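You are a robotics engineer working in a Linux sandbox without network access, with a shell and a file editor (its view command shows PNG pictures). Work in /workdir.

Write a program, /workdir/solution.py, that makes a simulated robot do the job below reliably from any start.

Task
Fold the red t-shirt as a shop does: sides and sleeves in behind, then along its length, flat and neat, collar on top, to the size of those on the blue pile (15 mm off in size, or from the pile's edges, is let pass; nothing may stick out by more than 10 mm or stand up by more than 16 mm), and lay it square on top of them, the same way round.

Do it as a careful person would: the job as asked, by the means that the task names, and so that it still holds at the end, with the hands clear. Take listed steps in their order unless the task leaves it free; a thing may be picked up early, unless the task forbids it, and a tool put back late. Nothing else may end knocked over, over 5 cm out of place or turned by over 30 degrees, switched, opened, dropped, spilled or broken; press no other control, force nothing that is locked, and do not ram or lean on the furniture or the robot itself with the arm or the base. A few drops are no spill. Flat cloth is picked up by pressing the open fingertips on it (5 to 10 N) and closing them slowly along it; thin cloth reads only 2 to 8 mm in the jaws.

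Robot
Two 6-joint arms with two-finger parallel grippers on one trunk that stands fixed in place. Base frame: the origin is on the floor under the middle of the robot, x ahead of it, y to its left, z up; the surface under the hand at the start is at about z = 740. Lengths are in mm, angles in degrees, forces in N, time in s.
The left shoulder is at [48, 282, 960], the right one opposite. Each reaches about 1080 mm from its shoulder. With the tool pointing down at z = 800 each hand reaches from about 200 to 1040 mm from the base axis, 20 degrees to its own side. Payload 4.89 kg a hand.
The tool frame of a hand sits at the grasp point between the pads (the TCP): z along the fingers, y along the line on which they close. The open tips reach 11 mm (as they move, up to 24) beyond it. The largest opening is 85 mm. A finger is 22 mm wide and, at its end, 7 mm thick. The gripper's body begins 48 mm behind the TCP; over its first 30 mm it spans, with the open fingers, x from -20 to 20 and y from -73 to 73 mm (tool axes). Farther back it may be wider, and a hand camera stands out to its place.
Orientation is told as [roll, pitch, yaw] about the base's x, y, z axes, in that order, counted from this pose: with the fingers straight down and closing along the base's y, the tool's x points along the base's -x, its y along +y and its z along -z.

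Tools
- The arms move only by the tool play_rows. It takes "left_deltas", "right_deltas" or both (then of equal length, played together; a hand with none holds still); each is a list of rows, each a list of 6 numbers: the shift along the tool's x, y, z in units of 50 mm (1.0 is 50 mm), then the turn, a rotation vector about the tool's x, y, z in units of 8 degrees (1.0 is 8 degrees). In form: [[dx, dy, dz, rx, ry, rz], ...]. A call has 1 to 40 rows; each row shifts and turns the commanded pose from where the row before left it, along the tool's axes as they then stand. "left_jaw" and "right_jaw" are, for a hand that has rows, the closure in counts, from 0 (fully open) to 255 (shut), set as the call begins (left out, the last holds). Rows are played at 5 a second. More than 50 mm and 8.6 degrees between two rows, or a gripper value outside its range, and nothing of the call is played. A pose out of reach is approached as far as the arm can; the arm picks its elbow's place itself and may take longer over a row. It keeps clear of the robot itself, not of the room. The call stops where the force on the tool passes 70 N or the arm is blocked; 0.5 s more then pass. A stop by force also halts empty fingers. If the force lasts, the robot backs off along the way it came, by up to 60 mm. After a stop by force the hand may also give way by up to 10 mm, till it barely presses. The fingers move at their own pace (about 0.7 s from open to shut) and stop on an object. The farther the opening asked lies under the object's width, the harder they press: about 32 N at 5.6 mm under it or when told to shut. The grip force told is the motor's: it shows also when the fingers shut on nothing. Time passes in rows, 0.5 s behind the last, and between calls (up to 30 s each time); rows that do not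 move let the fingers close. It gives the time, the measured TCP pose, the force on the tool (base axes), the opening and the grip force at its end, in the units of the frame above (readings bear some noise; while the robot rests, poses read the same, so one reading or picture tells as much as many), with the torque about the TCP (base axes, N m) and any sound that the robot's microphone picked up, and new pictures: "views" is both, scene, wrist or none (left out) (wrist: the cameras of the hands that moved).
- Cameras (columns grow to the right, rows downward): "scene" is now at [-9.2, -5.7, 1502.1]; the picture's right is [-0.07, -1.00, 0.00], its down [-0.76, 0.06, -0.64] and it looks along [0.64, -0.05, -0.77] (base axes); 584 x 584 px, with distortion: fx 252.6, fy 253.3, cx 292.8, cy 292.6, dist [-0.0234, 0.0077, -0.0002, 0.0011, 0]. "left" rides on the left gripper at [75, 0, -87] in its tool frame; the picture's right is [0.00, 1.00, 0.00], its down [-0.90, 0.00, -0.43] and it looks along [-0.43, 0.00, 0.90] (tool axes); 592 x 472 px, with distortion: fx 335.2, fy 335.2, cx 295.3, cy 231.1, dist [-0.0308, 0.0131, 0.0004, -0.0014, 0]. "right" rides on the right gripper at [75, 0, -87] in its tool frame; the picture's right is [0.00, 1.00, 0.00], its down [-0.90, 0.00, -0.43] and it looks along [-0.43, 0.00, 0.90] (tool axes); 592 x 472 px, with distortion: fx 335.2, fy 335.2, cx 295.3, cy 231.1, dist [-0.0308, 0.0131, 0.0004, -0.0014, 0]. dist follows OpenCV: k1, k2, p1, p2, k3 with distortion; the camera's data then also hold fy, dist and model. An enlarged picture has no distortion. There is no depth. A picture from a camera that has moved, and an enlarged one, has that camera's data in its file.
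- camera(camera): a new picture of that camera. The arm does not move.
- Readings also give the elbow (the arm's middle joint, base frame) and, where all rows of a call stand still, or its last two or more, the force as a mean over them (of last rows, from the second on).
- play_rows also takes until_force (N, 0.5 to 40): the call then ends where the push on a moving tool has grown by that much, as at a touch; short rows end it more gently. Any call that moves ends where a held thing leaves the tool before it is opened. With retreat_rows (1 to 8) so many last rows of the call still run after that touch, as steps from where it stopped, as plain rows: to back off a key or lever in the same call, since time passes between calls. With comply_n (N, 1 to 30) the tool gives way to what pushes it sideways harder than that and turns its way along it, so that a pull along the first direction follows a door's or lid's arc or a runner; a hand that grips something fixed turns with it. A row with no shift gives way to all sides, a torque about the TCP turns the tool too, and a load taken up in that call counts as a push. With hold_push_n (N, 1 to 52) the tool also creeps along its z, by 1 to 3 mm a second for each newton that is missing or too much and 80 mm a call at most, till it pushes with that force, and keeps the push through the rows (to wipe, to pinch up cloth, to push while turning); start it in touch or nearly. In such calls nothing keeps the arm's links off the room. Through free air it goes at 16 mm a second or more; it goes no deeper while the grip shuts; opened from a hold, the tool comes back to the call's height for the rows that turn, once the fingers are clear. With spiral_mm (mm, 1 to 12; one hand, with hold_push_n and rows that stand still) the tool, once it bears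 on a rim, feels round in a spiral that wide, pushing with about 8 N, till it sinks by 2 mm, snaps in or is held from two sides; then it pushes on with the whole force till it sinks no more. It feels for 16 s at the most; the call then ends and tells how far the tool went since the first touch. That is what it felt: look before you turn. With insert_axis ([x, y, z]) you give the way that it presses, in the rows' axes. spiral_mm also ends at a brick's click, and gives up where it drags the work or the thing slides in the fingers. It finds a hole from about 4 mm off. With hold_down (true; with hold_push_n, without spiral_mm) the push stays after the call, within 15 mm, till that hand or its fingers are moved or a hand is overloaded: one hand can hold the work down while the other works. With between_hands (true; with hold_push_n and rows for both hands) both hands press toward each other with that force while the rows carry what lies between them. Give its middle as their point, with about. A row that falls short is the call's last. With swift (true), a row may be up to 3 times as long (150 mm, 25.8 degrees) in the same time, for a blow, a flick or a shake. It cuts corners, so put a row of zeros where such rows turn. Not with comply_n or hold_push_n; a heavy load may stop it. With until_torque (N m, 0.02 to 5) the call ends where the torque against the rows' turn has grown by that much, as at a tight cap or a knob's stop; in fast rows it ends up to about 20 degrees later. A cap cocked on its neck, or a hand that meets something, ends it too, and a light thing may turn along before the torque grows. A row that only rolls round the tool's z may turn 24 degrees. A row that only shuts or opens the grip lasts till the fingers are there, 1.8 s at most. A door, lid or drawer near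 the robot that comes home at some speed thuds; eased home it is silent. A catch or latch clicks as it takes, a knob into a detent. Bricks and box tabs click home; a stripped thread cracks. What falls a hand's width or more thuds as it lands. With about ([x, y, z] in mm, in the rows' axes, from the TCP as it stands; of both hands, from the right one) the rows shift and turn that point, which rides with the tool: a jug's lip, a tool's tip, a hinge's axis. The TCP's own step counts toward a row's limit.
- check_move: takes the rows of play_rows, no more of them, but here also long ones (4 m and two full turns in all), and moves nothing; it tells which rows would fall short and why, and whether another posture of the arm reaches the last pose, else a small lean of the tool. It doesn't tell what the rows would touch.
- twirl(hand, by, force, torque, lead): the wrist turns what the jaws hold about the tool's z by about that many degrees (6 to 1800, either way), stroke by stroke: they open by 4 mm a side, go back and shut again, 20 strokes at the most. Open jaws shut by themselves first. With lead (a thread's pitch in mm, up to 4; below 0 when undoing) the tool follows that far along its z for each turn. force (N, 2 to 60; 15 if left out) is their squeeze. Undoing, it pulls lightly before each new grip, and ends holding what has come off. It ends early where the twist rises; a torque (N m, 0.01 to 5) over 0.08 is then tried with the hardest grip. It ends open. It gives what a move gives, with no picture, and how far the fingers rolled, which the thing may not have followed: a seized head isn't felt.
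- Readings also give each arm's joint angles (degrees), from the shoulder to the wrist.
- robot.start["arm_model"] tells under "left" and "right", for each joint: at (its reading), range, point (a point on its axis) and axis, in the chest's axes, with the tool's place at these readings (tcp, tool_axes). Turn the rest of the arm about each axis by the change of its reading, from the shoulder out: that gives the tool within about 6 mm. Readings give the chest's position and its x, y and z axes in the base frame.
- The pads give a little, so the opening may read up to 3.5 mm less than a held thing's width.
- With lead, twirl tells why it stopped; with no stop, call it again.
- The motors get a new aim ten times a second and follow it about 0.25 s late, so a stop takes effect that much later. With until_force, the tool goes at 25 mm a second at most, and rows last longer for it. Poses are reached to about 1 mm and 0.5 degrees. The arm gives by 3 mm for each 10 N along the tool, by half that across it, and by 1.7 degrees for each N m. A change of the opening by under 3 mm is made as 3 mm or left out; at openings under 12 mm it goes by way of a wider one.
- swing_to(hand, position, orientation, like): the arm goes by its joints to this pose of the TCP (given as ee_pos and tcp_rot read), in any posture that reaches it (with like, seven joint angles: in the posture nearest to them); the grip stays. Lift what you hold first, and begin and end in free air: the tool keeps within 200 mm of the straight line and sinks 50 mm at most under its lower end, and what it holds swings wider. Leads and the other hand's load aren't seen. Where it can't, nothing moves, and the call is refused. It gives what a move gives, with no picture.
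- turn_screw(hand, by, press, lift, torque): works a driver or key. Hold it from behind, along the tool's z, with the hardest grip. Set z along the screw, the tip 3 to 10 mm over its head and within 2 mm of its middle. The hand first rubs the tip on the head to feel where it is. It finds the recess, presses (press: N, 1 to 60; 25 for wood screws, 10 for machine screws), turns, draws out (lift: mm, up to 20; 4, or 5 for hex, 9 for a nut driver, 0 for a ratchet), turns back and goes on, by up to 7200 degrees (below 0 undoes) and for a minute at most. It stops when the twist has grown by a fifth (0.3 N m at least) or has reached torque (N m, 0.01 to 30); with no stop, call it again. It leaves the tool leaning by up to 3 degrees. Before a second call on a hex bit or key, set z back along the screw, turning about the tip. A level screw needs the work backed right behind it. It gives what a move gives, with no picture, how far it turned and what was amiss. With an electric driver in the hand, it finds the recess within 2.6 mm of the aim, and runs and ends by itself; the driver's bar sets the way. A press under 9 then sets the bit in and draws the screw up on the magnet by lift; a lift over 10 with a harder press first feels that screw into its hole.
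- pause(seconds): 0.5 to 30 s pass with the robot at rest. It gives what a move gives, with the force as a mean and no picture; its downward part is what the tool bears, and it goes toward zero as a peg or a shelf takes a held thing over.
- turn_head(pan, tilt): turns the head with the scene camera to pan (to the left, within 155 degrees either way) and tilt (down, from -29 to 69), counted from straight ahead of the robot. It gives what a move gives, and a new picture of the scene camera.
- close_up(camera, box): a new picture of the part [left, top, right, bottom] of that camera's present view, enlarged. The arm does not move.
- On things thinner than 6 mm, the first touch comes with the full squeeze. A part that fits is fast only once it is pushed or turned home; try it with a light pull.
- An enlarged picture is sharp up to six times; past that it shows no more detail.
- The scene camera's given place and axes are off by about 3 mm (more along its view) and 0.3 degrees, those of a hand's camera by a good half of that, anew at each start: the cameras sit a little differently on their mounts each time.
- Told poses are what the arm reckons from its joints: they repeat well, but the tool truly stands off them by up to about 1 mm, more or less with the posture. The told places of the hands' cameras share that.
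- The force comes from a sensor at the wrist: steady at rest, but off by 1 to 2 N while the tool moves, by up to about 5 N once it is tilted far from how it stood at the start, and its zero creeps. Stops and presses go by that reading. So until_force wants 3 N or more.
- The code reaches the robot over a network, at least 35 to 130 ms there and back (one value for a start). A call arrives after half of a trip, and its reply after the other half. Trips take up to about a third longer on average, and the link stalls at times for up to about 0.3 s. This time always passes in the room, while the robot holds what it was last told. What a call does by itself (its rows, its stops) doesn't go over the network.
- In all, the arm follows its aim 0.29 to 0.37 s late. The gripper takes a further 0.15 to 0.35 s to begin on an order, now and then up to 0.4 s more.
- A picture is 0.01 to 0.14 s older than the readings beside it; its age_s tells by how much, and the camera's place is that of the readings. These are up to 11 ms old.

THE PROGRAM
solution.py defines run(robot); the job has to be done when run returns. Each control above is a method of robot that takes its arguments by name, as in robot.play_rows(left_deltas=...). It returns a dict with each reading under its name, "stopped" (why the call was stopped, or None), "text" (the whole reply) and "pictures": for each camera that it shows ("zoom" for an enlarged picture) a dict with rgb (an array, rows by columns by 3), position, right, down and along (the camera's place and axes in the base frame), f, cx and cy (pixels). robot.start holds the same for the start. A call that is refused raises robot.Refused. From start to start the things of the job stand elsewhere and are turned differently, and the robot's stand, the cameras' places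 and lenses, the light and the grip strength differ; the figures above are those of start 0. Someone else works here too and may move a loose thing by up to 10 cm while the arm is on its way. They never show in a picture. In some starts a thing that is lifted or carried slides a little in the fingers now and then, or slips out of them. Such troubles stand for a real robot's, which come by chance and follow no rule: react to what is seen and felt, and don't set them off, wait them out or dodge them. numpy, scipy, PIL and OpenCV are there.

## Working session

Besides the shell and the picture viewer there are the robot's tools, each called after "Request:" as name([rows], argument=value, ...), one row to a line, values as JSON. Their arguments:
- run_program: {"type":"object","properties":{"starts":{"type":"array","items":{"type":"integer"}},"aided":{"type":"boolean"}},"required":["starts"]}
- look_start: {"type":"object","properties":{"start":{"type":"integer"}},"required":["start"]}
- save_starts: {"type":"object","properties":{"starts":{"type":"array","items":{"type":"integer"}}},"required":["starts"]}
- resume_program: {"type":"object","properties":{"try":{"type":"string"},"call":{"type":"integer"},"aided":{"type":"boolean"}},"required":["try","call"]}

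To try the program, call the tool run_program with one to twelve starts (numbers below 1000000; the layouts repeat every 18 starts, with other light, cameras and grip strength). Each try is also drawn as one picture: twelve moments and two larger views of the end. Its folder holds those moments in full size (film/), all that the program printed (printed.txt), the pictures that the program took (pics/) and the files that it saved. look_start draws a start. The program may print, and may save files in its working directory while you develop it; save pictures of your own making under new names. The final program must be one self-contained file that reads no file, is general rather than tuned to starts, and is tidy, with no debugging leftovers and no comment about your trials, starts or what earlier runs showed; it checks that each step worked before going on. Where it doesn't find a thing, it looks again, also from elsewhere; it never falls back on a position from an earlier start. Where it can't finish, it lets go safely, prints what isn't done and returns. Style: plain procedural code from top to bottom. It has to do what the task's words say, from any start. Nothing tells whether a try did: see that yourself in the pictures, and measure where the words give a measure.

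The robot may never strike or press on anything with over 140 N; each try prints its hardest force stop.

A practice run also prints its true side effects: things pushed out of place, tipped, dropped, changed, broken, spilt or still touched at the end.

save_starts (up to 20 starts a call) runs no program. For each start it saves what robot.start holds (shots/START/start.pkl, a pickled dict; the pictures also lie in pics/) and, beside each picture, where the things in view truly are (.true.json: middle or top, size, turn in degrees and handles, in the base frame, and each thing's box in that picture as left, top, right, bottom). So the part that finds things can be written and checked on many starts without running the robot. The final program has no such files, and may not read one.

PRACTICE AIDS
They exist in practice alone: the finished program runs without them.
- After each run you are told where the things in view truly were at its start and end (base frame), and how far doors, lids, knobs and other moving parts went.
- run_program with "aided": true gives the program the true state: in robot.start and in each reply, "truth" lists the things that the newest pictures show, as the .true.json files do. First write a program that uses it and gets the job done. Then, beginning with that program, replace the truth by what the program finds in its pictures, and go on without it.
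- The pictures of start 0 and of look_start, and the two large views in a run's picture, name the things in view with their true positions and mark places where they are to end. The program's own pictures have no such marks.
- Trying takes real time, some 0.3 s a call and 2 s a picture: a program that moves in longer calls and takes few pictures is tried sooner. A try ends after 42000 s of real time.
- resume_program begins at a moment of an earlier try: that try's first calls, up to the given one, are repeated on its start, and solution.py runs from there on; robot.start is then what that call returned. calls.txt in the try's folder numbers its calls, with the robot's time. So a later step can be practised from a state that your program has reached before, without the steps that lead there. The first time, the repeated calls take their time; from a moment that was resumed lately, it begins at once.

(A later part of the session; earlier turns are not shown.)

```bash
cd /workdir && cp dev/main.py solution.py && wc solution.py && cat solution.py | head -420
```

```text
  587  3812 28386 solution.py
"""Fold the red t-shirt as a shop does and lay it square on the blue pile.

Both hands pinch the shirt on its left fold line and lift it, so that the left side falls in
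behind. They trail the right side onto the table and lay the body over it, which leaves a strip,
face up, with both sides behind. They pinch the strip across its middle and lift it, so that the
halves hang back to back, trail it onto the pile with the collar half on top, and pat it flat.

Lengths are in mm and angles in degrees. A heading points from a shirt's hem to its collar.
"""
from collections import namedtuple

import cv2
import numpy as np
from scipy import ndimage
from scipy.spatial import cKDTree
from scipy.spatial.transform import Rotation
from scipy.stats import theilslopes

HANDS = ('left', 'right')
UP = np.array([0.0, 0.0, 1.0])
TABLE = 740.0
FINGER_TIP = 24.0                       # the shut tips lie this far beyond the TCP
HAND_CAMERA = np.array([75.0, 0.0, -87.0])
HAND_WIDTH = 120.0                      # hands closer together than this have to lean apart
CLEAR_ROWS = 250                        # rows of a hand's picture that its fingers leave free
EMPTY_JAWS = 1.5                        # a smaller opening holds no cloth
ALL_LAYERS = 4.9                        # a smaller opening has missed the side under the strip
WORK_HEADING = 65.0                     # the strip lies across the robot, in reach of both hands
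WORK_SHIFT = np.array([-47, 72, 0])     # and this far from the shirt's middle, clear of the pile
PILE_RIM = (7.0, 10.5, 5.0)             # what a pile's soft outline lacks in length, width and height
SHIRT_SPAN, STRIP_SPAN = 34.0, 58.0     # how much cloth a pinch gathers from the shirt and the strip
LOOP = STRIP_SPAN / 2                   # the strip's fold stands this far up between the fingers
INSET = 32.0                            # the strip is pinched this far inside its edges
TOE_IN = 20.0                           # fingers leaning together keep the hanging strip from flaring
SPREAD = 11.0                           # the strip widens by this much when it is folded
ROLL = 9.0                              # the last fold takes up this much of the collar half
TOLERANCE = 15.0
ATTEMPTS = 3

Box = namedtuple('Box', 'centre heading length width points height', defaults=[0])
reading = {}                            # the robot's latest reply


class Trouble(Exception):
    """A step did not work."""


# ---------------------------------------------------------------- geometry

def frame(heading):
    """The level unit vectors along a heading and to the left of it."""
    c, s = np.cos(np.radians(heading)), np.sin(np.radians(heading))
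    return np.array([c, s, 0.0]), np.array([-s, c, 0.0])


def in_frame(points, origin, heading):
    """How far points lie along a heading and to the left of it, counted from origin."""
    along, left = frame(heading)
    return (points - origin) @ along, (points - origin) @ left


def tool_axes(roll, pitch, yaw):
    return Rotation.from_euler('xyz', [roll, pitch, yaw], degrees=True).as_matrix() @ np.diag([-1, 1, -1])


def tip_pose(tip, yaw, *leans):
    """The pose that has the finger tips at tip. Each lean is (toward where, by what angle)."""
    axes = tool_axes(0, 0, yaw)
    for toward, angle in leans:
        axes = Rotation.from_rotvec(np.cross(UP, toward) * np.radians(angle)).as_matrix() @ axes
    return tip - FINGER_TIP * axes[:, 2], axes


def view_pose(spot, heading, height):
    """The pose in which the free part of a hand's picture looks straight down on spot."""
    axes = tip_pose(spot, heading, (frame(heading)[0], 8))[1]
    return spot + UP * height - axes @ HAND_CAMERA, axes


def in_line(middle, heading, gap, lean=0):
    """Poses of both hands on a lengthwise line, closing across it; the left is at the collar."""
    along, left = frame(heading)
    return [tip_pose(middle + side * along * gap / 2, heading, (left, lean)) for side in (1, -1)]


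def abreast(middle, heading, gap, lean=0, toe_in=0):
    """Poses of both hands on a crosswise line, closing across it, with their cameras outward."""
    along, left = frame(heading)
    toe_in += np.degrees(np.arcsin(max(HAND_WIDTH - gap, 0) / 248))
    return [tip_pose(middle + side * left * gap / 2, heading - 90 * side, (side * left, toe_in), (-along, lean))
            for side in (1, -1)]


# ---------------------------------------------------------------- seeing

def lens(picture):
    matrix = [[picture['f'], 0, picture['cx']], [0, picture.get('fy', picture['f']), picture['cy']], [0, 0, 1]]
    return np.array(matrix), np.array(picture.get('dist', np.zeros(5)), float)


def ground(picture, pixels, z):
    """The points at height z that these pixels show."""
    flat = cv2.undistortPoints(np.asarray(pixels, float).reshape(-1, 1, 2), *lens(picture))[:, 0]
    rays = picture['along'] + np.outer(flat[:, 0], picture['right']) + np.outer(flat[:, 1], picture['down'])
    return picture['position'] + rays * (z - picture['position'][2]) / np.minimum(rays[:, 2:], -1e-3)


def tint(rgb, colour):
    """How red or blue each pixel is, whatever its brightness."""
    red, green, blue = np.log(cv2.GaussianBlur(rgb.astype(np.float32), (0, 0), 1) + 8).transpose(2, 0, 1)
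    if colour == 'red':
        return np.maximum(red + blue - 2 * green - 2 * np.maximum(blue - red - 0.2, 0), -0.15)
    return (blue - red) * 0.6


def main_patch(mask, within):
    """The connected part of a mask that covers most of within, with its holes filled."""
    labels = ndimage.label(ndimage.binary_opening(mask, np.ones((3, 3))))[0]
    return ndimage.binary_fill_holes(labels == 1 + np.bincount(labels[within], minlength=2)[1:].argmax())


def grown(mask, pixels):
    return cv2.dilate(mask.astype(np.uint8), np.ones((2 * pixels + 1,) * 2, np.uint8)) > 0


def outline(picture, colour, z, clear):
    """Points at height z on the edge of the largest red or blue patch in a picture's clear part."""
    index = tint(picture['rgb'], colour)
    if not clear.any():
        return np.zeros((0, 3))
    level = 0.17 if colour == 'red' else np.percentile(index[clear], [50, 98]) @ [0.3, 0.7]
    patch = main_patch(clear & (index > level), clear)
    for _ in range(2):
        around = clear & grown(patch, 14) & ~grown(patch, 4)
        if around.any():
            level = 0.45 * np.median(index[patch]) + 0.55 * np.median(index[around])
            patch = main_patch(clear & (index > level), patch)
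    rim = patch & grown(~patch, 1) & ~grown(~clear, 3)
    return ground(picture, np.argwhere(rim)[:, ::-1], z) if rim.any() else np.zeros((0, 3))


def latest(*cameras):
    return [reading['pictures'][camera] for camera in cameras]


def hand_outline(pictures, colour, z):
    """The outline in these pictures from the hands, short of the fingers."""
    parts = []
    for picture in pictures:
        clear = np.zeros(picture['rgb'].shape[:2], bool)
        clear[1:CLEAR_ROWS, 1:-1] = True
        parts.append(outline(picture, colour, z, clear))
    return np.vstack(parts)


def mirror_heading(points):
    """The heading, within a quarter turn of straight ahead, about which an outline is symmetric."""
    tree, errors = cKDTree(points), {}
    for heading in range(-60, 61, 2):
        left = frame(heading)[1]
        across = points @ left
        across -= (across.min() + across.max()) / 2
        errors[heading] = tree.query(points - 2 * np.outer(across, left))[0].mean()
    return min(errors, key=errors.get)


def fit_box(points, heading, straight):
    """Measure an outline whose sides run straight between these two fractions of its length."""
    if len(points) < 50:
        return None
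    for _ in range(3):
        along, left = frame(heading)
        u, v = points @ along, points @ left
        near, far = np.percentile(u, 1), u.max()
        part = (u - near) / (far - near)
        band = (part > straight[0]) & (part < straight[1])
        if band.sum() < 20:
            return None
        low, high = np.percentile(v[band], [2, 98])
        sides = [band & (v > high - (high - low) / 5), band & (v < low + (high - low) / 5)]
        if min(np.ptp(u[side]) for side in sides) < 30:
            return None
        slopes = [theilslopes(v[side][::2], u[side][::2])[0] for side in sides]
        edges = [np.median(v[side] - np.mean(slopes) * (u[side] - (near + far) / 2)) for side in sides]
        centre = along * (near + far) / 2 + left * np.mean(edges) + UP * TABLE
        heading += np.degrees(np.arctan(np.mean(slopes)))
    return Box(centre, heading, far - near, edges[0] - edges[1], points)


def scene_box(colour, near=None):
    """The red shirt or the blue pile in the latest scene picture, or None. near narrows the search."""
    picture = reading['pictures']['scene']
    size = picture['rgb'].shape[:2]
    z = TABLE + (2 if colour == 'red' else 25)
    x, y, _ = ground(picture, np.argwhere(np.ones(size))[:, ::-1], z).T
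    clear = (x > 290) & (x < 1050) & (y > -600) & (y < 520)
    if near:
        clear &= np.hypot(x - near.centre[0], y - near.centre[1]) < near.length + 70
    points = outline(picture, colour, z, clear.reshape(size))
    if len(points) < 50:
        return None
    if colour == 'red':
        box = fit_box(points, mirror_heading(points), (0.05, 0.5))
        return box if box and box.width > 220 and 1.15 < box.length / box.width < 1.6 else None
    box = fit_box(points, near.heading if near else 0, (0.15, 0.75))
    return box if box and 140 < box.width < 250 and 0.95 < box.length / box.width < 1.35 else None


def grain_at(picture, points):
    """The fine pattern that a picture shows at these points."""
    grey = picture['rgb'].mean(axis=2)
    grain = ndimage.gaussian_filter(grey, 1.4) - ndimage.gaussian_filter(grey, 6)
    rays = (points - picture['position']) @ np.transpose([picture['right'], picture['down'], picture['along']])
    pixels = cv2.projectPoints(rays.reshape(-1, 3), np.zeros(3), np.zeros(3), *lens(picture))[0][:, 0]
    return ndimage.map_coordinates(grain, pixels.T[::-1], order=1).reshape(points.shape[:-1])


def height_of(box, pictures):
    """The height at which the cloth on top of a box coincides in two pictures, or None."""
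    grid = np.moveaxis(np.mgrid[-51:52:3, -51:52:3, 0:120], 0, -1)
    first, second = (grain_at(picture, box.centre + grid).reshape(-1, 120) for picture in pictures)
    match = (first * second).sum(axis=0) / (np.linalg.norm(first, axis=0) * np.linalg.norm(second, axis=0) + 1e-6)
    return match.argmax() if match.max() > 0.45 else None


def same_size(box, other, slack):
    return bool(box) and abs(box.length - other.length) < slack and abs(box.width - other.width) < slack


def same_place(box, other, slack):
    """Whether no corner of the two boxes differs by more than about slack."""
    turn = np.radians(abs(box.heading - other.heading)) * box.length / 2
    return max(np.linalg.norm(box.centre - other.centre), turn) < slack


def lies_still(cloth):
    """Whether the hands' latest pictures show the cloth's edge where it was measured."""
    points = hand_outline(latest(*HANDS), 'red', cloth.points[0, 2])
    return len(points) > 50 and np.median(cKDTree(cloth.points).query(points)[0]) < 6


# ---------------------------------------------------------------- moving

def hand_pose(hand):
    return np.array(reading[hand + '_ee_pos']), tool_axes(*reading[hand + '_tcp_rot'])


def shifted(poses, shift):
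    return [(place + shift, axes) for place, axes in poses]


def play(robot, rows, opening=None, **options):
    """Play a list of rows for each hand, with the jaws set to an opening if one is given."""
    for hand, deltas in zip(HANDS, rows):
        options[hand + '_deltas'] = deltas
        if opening is not None:
            options[hand + '_jaw'] = round(255 * (1 - opening / 85))
    reading.update(robot.play_rows(**options))
    if reading['stopped'] and 'until_force' not in options:
        raise Trouble(f"a move was stopped ({reading['stopped']})")


def hold(robot, count, **options):
    play(robot, [[[0.0] * 6] * count] * 2, **options)


def move(robot, path, step=49, **options):
    """Move both hands through a list of pose pairs, in rows of step mm and 8 degrees at most."""
    poses, rows = [hand_pose(hand) for hand in HANDS], [[], []]
    for goals in path:
        shifts = [goal[0] - pose[0] for pose, goal in zip(poses, goals)]
        turns = [Rotation.from_matrix(pose[1].T @ goal[1]).as_rotvec() for pose, goal in zip(poses, goals)]
        longest, widest = np.linalg.norm([shifts, np.degrees(turns)], axis=2).max(axis=1)
        count = int(max(longest / step, widest / 8)) + 1
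        for deltas, pose, shift, turn in zip(rows, poses, shifts, turns):
            for row in range(count):
                axes = pose[1] @ Rotation.from_rotvec(turn * row / count).as_matrix()
                deltas.append((np.r_[axes.T @ shift / 50, np.degrees(turn) / 8] / count).tolist())
        poses = goals
    if 'views' in options:
        rows = [deltas + [[0.0] * 6] * 2 for deltas in rows]    # the arms settle before a picture
    for first in range(0, len(rows[0]), 40):
        play(robot, [deltas[first:first + 40] for deltas in rows], **options)
        if reading['stopped']:
            return
    for hand, (place, _) in zip(HANDS, poses):
        if np.linalg.norm(hand_pose(hand)[0] - place) > 15:
            raise Trouble(f'the {hand} hand fell short of its goal')


def lift(robot, poses, step=49, **options):
    """Raise both hands to poses, going on where cloth that falls from the fingers stops them."""
    try:
        move(robot, [poses], step, **options)
    except Trouble:
        move(robot, [poses], step, **options)


def move_aside(robot):
    """Take both hands up and out of the head's view of the table."""
    apart = [(np.array([place[0], place[1] + side * 60, max(place[2], TABLE + 230)]), axes)
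             for side, (place, axes) in zip((1, -1), map(hand_pose, HANDS))]
    move(robot, [apart, [tip_pose(np.array([640, side * 380, TABLE + 300]), 0) for side in (1, -1)]])


def holding(least=EMPTY_JAWS):
    return all(least < reading[hand + '_opening'] < 20 for hand in HANDS)


def carry(robot, path, step, **options):
    """Move the pinched cloth and make sure that both hands still have it."""
    move(robot, path, step, **options)
    if not holding():
        raise Trouble('the shirt slipped out of a hand')


def pinch(robot, cloth, poses, span, least):
    """Pinch the cloth at poses on the table and lift it a little, unless it has moved or is missed."""
    move(robot, [shifted(poses, UP * 90), shifted(poses, UP * 45)], opening=span, views='wrist')
    if not lies_still(cloth):
        return False
    move(robot, [shifted(poses, UP * 4)])
    hold(robot, 4, hold_push_n=7)
    hold(robot, 2, opening=0, hold_push_n=7)
    if holding(least):
        lift(robot, shifted(poses, UP * 55), 30, opening=0)
        if holding():
            return True
        move(robot, [shifted(poses, UP * 5)], 30)
    hold(robot, 2, opening=span, hold_push_n=7)                 # spreads the cloth out again
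    lift(robot, shifted(poses, UP * 90))
    return False


def let_go(robot):
    """Set down whatever the hands hold, open them and take them clear."""
    try:
        poses = [hand_pose(hand) for hand in HANDS]
        if any(EMPTY_JAWS < reading[hand + '_opening'] < 15 for hand in HANDS):
            drop = min(place[2] for place, _ in poses) - TABLE - 50
            move(robot, [shifted(poses, -UP * max(drop, 0))], until_force=6)
        hold(robot, 2, opening=40)
        lift(robot, shifted(map(hand_pose, HANDS), UP * 100))
    except (Trouble, robot.Refused) as trouble:
        print('The hands could not be taken clear:', trouble)


# ---------------------------------------------------------------- the job

def find(robot, colour):
    """Find the red shirt or the blue pile roughly, if need be with the hands aside and the head turned."""
    reading.update(robot.camera(camera='scene'))
    box = scene_box(colour)
    for pan in (0, -25, 25):
        if box is None:
            move_aside(robot)
            reading.update(robot.turn_head(pan=pan, tilt=52))
            box = scene_box(colour)
    if box is None:
        raise Trouble(f'no {"spread red shirt" if colour == "red" else "blue pile"} is to be seen')
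    return box


def survey(robot, box):
    """Take two pictures with the right hand high over a box. Returns them and the height of its top."""
    pictures = []
    for side in (1, -1):
        spot = box.centre + frame(box.heading)[1] * side * 65
        move(robot, [[hand_pose('left'), view_pose(spot, box.heading, 430)]], views='both')
        pictures += latest('right')
    return pictures, height_of(box, pictures)


def measure_pile(robot):
    """Measure the pile from above. Also returns how the head's camera saw it."""
    for _ in range(ATTEMPTS):
        rough = find(robot, 'blue')
        pictures, height = survey(robot, rough)
        seen = scene_box('blue', rough)
        if height and seen and same_place(seen, rough, 6):
            pile = fit_box(hand_outline(pictures, 'blue', TABLE + height - 4), rough.heading, (0.25, 0.8))
            if same_size(pile, seen, 25):
                length, width, height = np.add([pile.length, pile.width, height], PILE_RIM)
                return pile._replace(length=length, width=width, height=height), seen
        move_aside(robot)
    raise Trouble('the pile could not be measured')


def measure_shirt(robot, rough, attempt):
    """Measure the spread shirt with a hand over each half, from another side at each attempt."""
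    along, left = frame(rough.heading)
    middle = rough.centre + left * (45 - 40 * attempt) + UP * 165
    poses = [tip_pose(middle + along * (rough.length / 2 - 55) + left * 25, rough.heading, (-along, 10)),
             tip_pose(middle - along * (rough.length / 2 - 36) - left * 25, rough.heading)]
    move(robot, [[poses[0], hand_pose('right')], poses], opening=SHIRT_SPAN, views='wrist')
    return fit_box(hand_outline(latest(*HANDS), 'red', TABLE + 3), rough.heading, (0.02, 0.5))


def pick_up_shirt(robot, rough, half):
    """Pinch shoulder and hem, half to the left of the middle. Returns the shirt, the hands' middle and gap."""
    for attempt in range(ATTEMPTS):
        shirt = measure_shirt(robot, rough, attempt)
        if same_size(shirt, rough, 22) and same_place(shirt, rough, 30):
            along, left = frame(shirt.heading)
            u, v = in_frame(shirt.points, shirt.centre, shirt.heading)
            shoulder, hem = u[abs(v - half) < 4].max(initial=0) - 20, 17 - shirt.length / 2
            grip, gap = shirt.centre + along * (shoulder + hem) / 2 + left * half, shoulder - hem
            if shoulder > 0 and pinch(robot, shirt, in_line(grip, shirt.heading, gap), SHIRT_SPAN, EMPTY_JAWS):
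                return shirt, grip, gap
        move_aside(robot)
        rough = find(robot, 'red')
    raise Trouble('the shirt could not be picked up')


def fold_sides(robot, rough, width):
    """Fold both sides and sleeves in behind. Returns where the strip of this width should now lie."""
    half = width / 2 + 5
    shirt, grip, gap = pick_up_shirt(robot, rough, half)
    gap += 3                                                    # keeps the fold line taut
    hang = half + abs(in_frame(shirt.points, shirt.centre, shirt.heading)[1]).max() - 3
```

```bash
cd /workdir && sed -n 420,900p solution.py
```

```text
    hang = half + abs(in_frame(shirt.points, shirt.centre, shirt.heading)[1]).max() - 3

    # Lift till the left side hangs behind the body, and turn to the work place.
    along, left = frame(WORK_HEADING)
    spot = shirt.centre + WORK_SHIFT
    base = spot + along * in_frame(grip, shirt.centre, shirt.heading)[0] - left * half
    shift, turn = base + left * 210 - grip, WORK_HEADING - shirt.heading
    carry(robot, [in_line(grip + shift * part + UP * hang * rise, shirt.heading + turn * part, gap)
                  for part, rise in ((0.1, 0.37), (0.25, 0.57), (0.45, 0.75), (0.7, 0.91), (1, 1))], 45)

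    # Trail the right sleeve and side flat onto the table and see where the side's edge lies.
    carry(robot, [in_line(base + left * across + UP * height, WORK_HEADING, gap)
                  for across, height in ((140, hang - 30), (-70, 95), (-110, 92))], 30, views='wrist')
    u, v = in_frame(hand_outline(latest('right'), 'red', TABLE + 3), base, WORK_HEADING)
    edge = v[(u > -gap / 2 - 5) & (v > -40)]
    if len(edge) < 10:
        raise Trouble("the shirt's right side did not come to lie on the table")
    fold = np.percentile(edge, 85) - (shirt.width / 2 - half) - 13

    # Swing the body over that side, round the fold, and lay it down with the left side under it.
    # The arc is given in strip widths from the fold, with the fingers' lean.
    arc = ((-0.28, 0.8, 0), (0, 0.92, 0), (0.175, 0.785, 0), (0.58, 0.436, 17), (0.872, 0.145, 35), (1, 0.064, 35))
    path = [in_line(base + left * (fold + across * width) + UP * height * width, WORK_HEADING, gap, lean)
            for across, height, lean in arc]
    carry(robot, path, 27)
    hold(robot, 1, opening=20)
    move(robot, [shifted(path[-1], left * 35 + UP * 50)])
    return Box(spot + left * (fold + 7), WORK_HEADING, shirt.length, width, None)


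def measure_strip(robot, rough):
    """Measure the strip with a hand over each end, looking again where it isn't as expected."""
    for attempt in range(ATTEMPTS):
        along, left = frame(rough.heading)
        middle = rough.centre + UP * (170 + 30 * attempt) - left * 25 * attempt
        poses = [tip_pose(middle + along * part * rough.length, rough.heading) for part in (0.35, -0.26)]
        move(robot, [poses], views='wrist')
        strip = fit_box(hand_outline(latest(*HANDS), 'red', TABLE + 6), rough.heading, (0.05, 0.8))
        if same_size(strip, rough, TOLERANCE + 5):
            return strip
        if strip:
            rough = rough._replace(centre=strip.centre, heading=strip.heading)
    raise Trouble('the sides did not fold in to the width of the pile')


def turning(strip):
    """Where the hands pass between standing in line over the strip and standing abreast."""
    along, left = frame(strip.heading)
    middle = strip.centre + UP * 150
    return [tip_pose(middle + side * (along + left) * 90, strip.heading - 90 * side) for side in (1, -1)]


def pick_up_strip(robot, rough, length):
    """Pinch all layers near both edges, this far from the collar. Returns the hands' middle, heading and gap."""
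    for attempt in range(ATTEMPTS):
        strip = rough = measure_strip(robot, rough)
        along, left = frame(strip.heading)
        middle, gap = strip.centre + along * (strip.length / 2 - length), strip.width - 2 * INSET
        move(robot, [turning(strip)])
        if pinch(robot, strip, abreast(middle, strip.heading, gap), STRIP_SPAN + 4 * attempt, ALL_LAYERS):
            return middle, strip.heading, gap
        move(robot, [turning(strip)])
    raise Trouble('the strip could not be picked up with all its layers')


def follow_pile(robot, pile, seen):
    """The pile as it stands now, judged by how the head's camera sees it now and saw it before."""
    for _ in range(ATTEMPTS):
        reading.update(robot.camera(camera='scene'))
        now = scene_box('blue', seen)
        if same_size(now, seen, 14):
            if same_place(now, seen, 5):
                return pile
            return pile._replace(centre=pile.centre + now.centre - seen.centre,
                                 heading=pile.heading + now.heading - seen.heading)
        carry(robot, [shifted(map(hand_pose, HANDS), np.array([0, 90, 15]))], 35)
    raise Trouble('the pile is no longer to be seen')


def over_pile(pile, gap, ahead, height, lean, toe_in=0):
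    """Poses of both hands abreast, this far ahead of the pile's near edge and over its top."""
    middle = pile.centre + frame(pile.heading)[0] * (ahead - pile.length / 2) + UP * (pile.height + height)
    return abreast(middle, pile.heading, gap, lean, toe_in)


def trail(pile, gap):
    """The way that trails the hanging halves onto a pile from its collar end, collar half on top."""
    length = pile.length
    way = ((length + 22, length + ROLL - LOOP, 25, 1), (length + 11, length - 14 - LOOP, 25, 1),
           (length - 39, length - 39 - LOOP, 25, 1), (length * 0.42, length * 0.4, 19, 0.7), (LOOP + 9, 32, 15, 0.2))
    return [over_pile(pile, gap, ahead, height, lean, TOE_IN * part) for ahead, height, lean, part in way]


def off_centre(pile):
    """How far left of the pile's middle line the hands' pictures show the shoulders; 0 if they don't."""
    u, v = in_frame(hand_outline(latest(*HANDS), 'red', TABLE + pile.height + 12), pile.centre, pile.heading)
    band = v[abs(u - pile.length / 4) < 15]
    return (band.min() + band.max()) / 2 if len(band) and np.ptp(band) > 0.7 * pile.width else 0


def fold_onto_pile(robot, strip, pile, seen):
    """Fold the strip along its length and lay it on the pile. Returns the pile as it stands."""
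    middle, heading, gap = pick_up_strip(robot, strip, max(pile.length, strip.length / 2) + ROLL)

    # Lift till the halves hang back to back, and bring them to the pile's collar end from the left.
    along, left = frame(pile.heading)
    start = middle + UP * (pile.length + 11)
    end = pile.centre + along * (pile.length / 2 + 22) + left * 190 + UP * (pile.height + pile.length - 20)
    path = [abreast(start + (end - start) * part, heading + (pile.heading - heading) * part, gap, 25 * part, TOE_IN)
            for part in np.linspace(0.1, 1, 9)]
    carry(robot, path + trail(pile, gap)[:1], 35)
    pile = aim = follow_pile(robot, pile, seen)

    # Trail them on. Where they land off centre, take them up again and aim the other way.
    for attempt in range(ATTEMPTS):
        carry(robot, trail(aim, gap), 25, views='wrist')
        off = off_centre(pile)
        if abs(off) < 9 or attempt == ATTEMPTS - 1:
            break
        carry(robot, trail(aim, gap)[::-1], 25)
        aim = aim._replace(centre=aim.centre - frame(aim.heading)[1] * off * 0.45, heading=aim.heading - off / 6)

    # Set the fold down, open, and stroke the loop that was in the fingers toward the near edge.
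    carry(robot, [over_pile(aim, gap, LOOP - 3, 16, 14)], 25)
    hold(robot, 1, opening=26)
    move(robot, [over_pile(aim, gap, LOOP - 6, 25, 14), over_pile(aim, gap, -15, 25, 5)], 15)
    lift(robot, over_pile(aim, gap, -15, 70, 3))
    return pile


def pat_flat(robot, pile):
    """Pat the shirt down where its layers are thickest: over the sleeves and along both edges."""
    for ahead, apart, opening in ((0.62, 0.22, 16), (0.58, 0.78, 50), (0.32, 0.78, 50)):
        poses = over_pile(pile, apart * pile.width, ahead * pile.length, 11, 0, 3)
        move(robot, [shifted(poses, UP * 55), poses], opening=opening)
        hold(robot, 3, hold_push_n=12)
        lift(robot, shifted(poses, UP * 55))


def inspect(robot, pile):
    """Take the hands clear, look at the shirt from above and check it against the pile."""
    left_hand, right_hand = abreast(pile.centre + UP * (pile.height + 170), pile.heading, 250)
    aside = (left_hand[0] + [0, 270, 60], left_hand[1])
    move(robot, [[left_hand, right_hand], [aside, right_hand]])
    pictures, height = survey(robot, pile)
    points = hand_outline(pictures, 'red', TABLE + (height or pile.height + 15) - 1)
    u, v = in_frame(points, pile.centre, pile.heading)
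    if len(u) < 50:
        raise Trouble('the shirt is not to be seen on the pile')
    over = np.array([u.max(), -u.min(), v.max(), -v.min()]) - np.repeat([pile.length, pile.width], 2) / 2
    size = f'{np.ptp(u):.0f} x {np.ptp(v):.0f} mm on a pile of {pile.length:.0f} x {pile.width:.0f} mm'
    if max(abs(over).max(), abs(over[:2].sum()), abs(over[2:].sum())) > TOLERANCE:
        raise Trouble(f'it measures {size}, with an edge {abs(over).max():.0f} mm off')
    print(f'Done: the shirt lies folded, {size}, its edges within {abs(over).max():.0f} mm.')


def run(robot):
    reading.update(robot.start)
    try:
        shirt = find(robot, 'red')
        pile, seen = measure_pile(robot)
        strip = fold_sides(robot, shirt, pile.width - SPREAD)
        pile = fold_onto_pile(robot, strip, pile, seen)
        pat_flat(robot, pile)
        inspect(robot, pile)
    except (Trouble, robot.Refused) as trouble:
        let_go(robot)
        print(f'Not done: the shirt does not lie folded square on the pile ({trouble}).')
```

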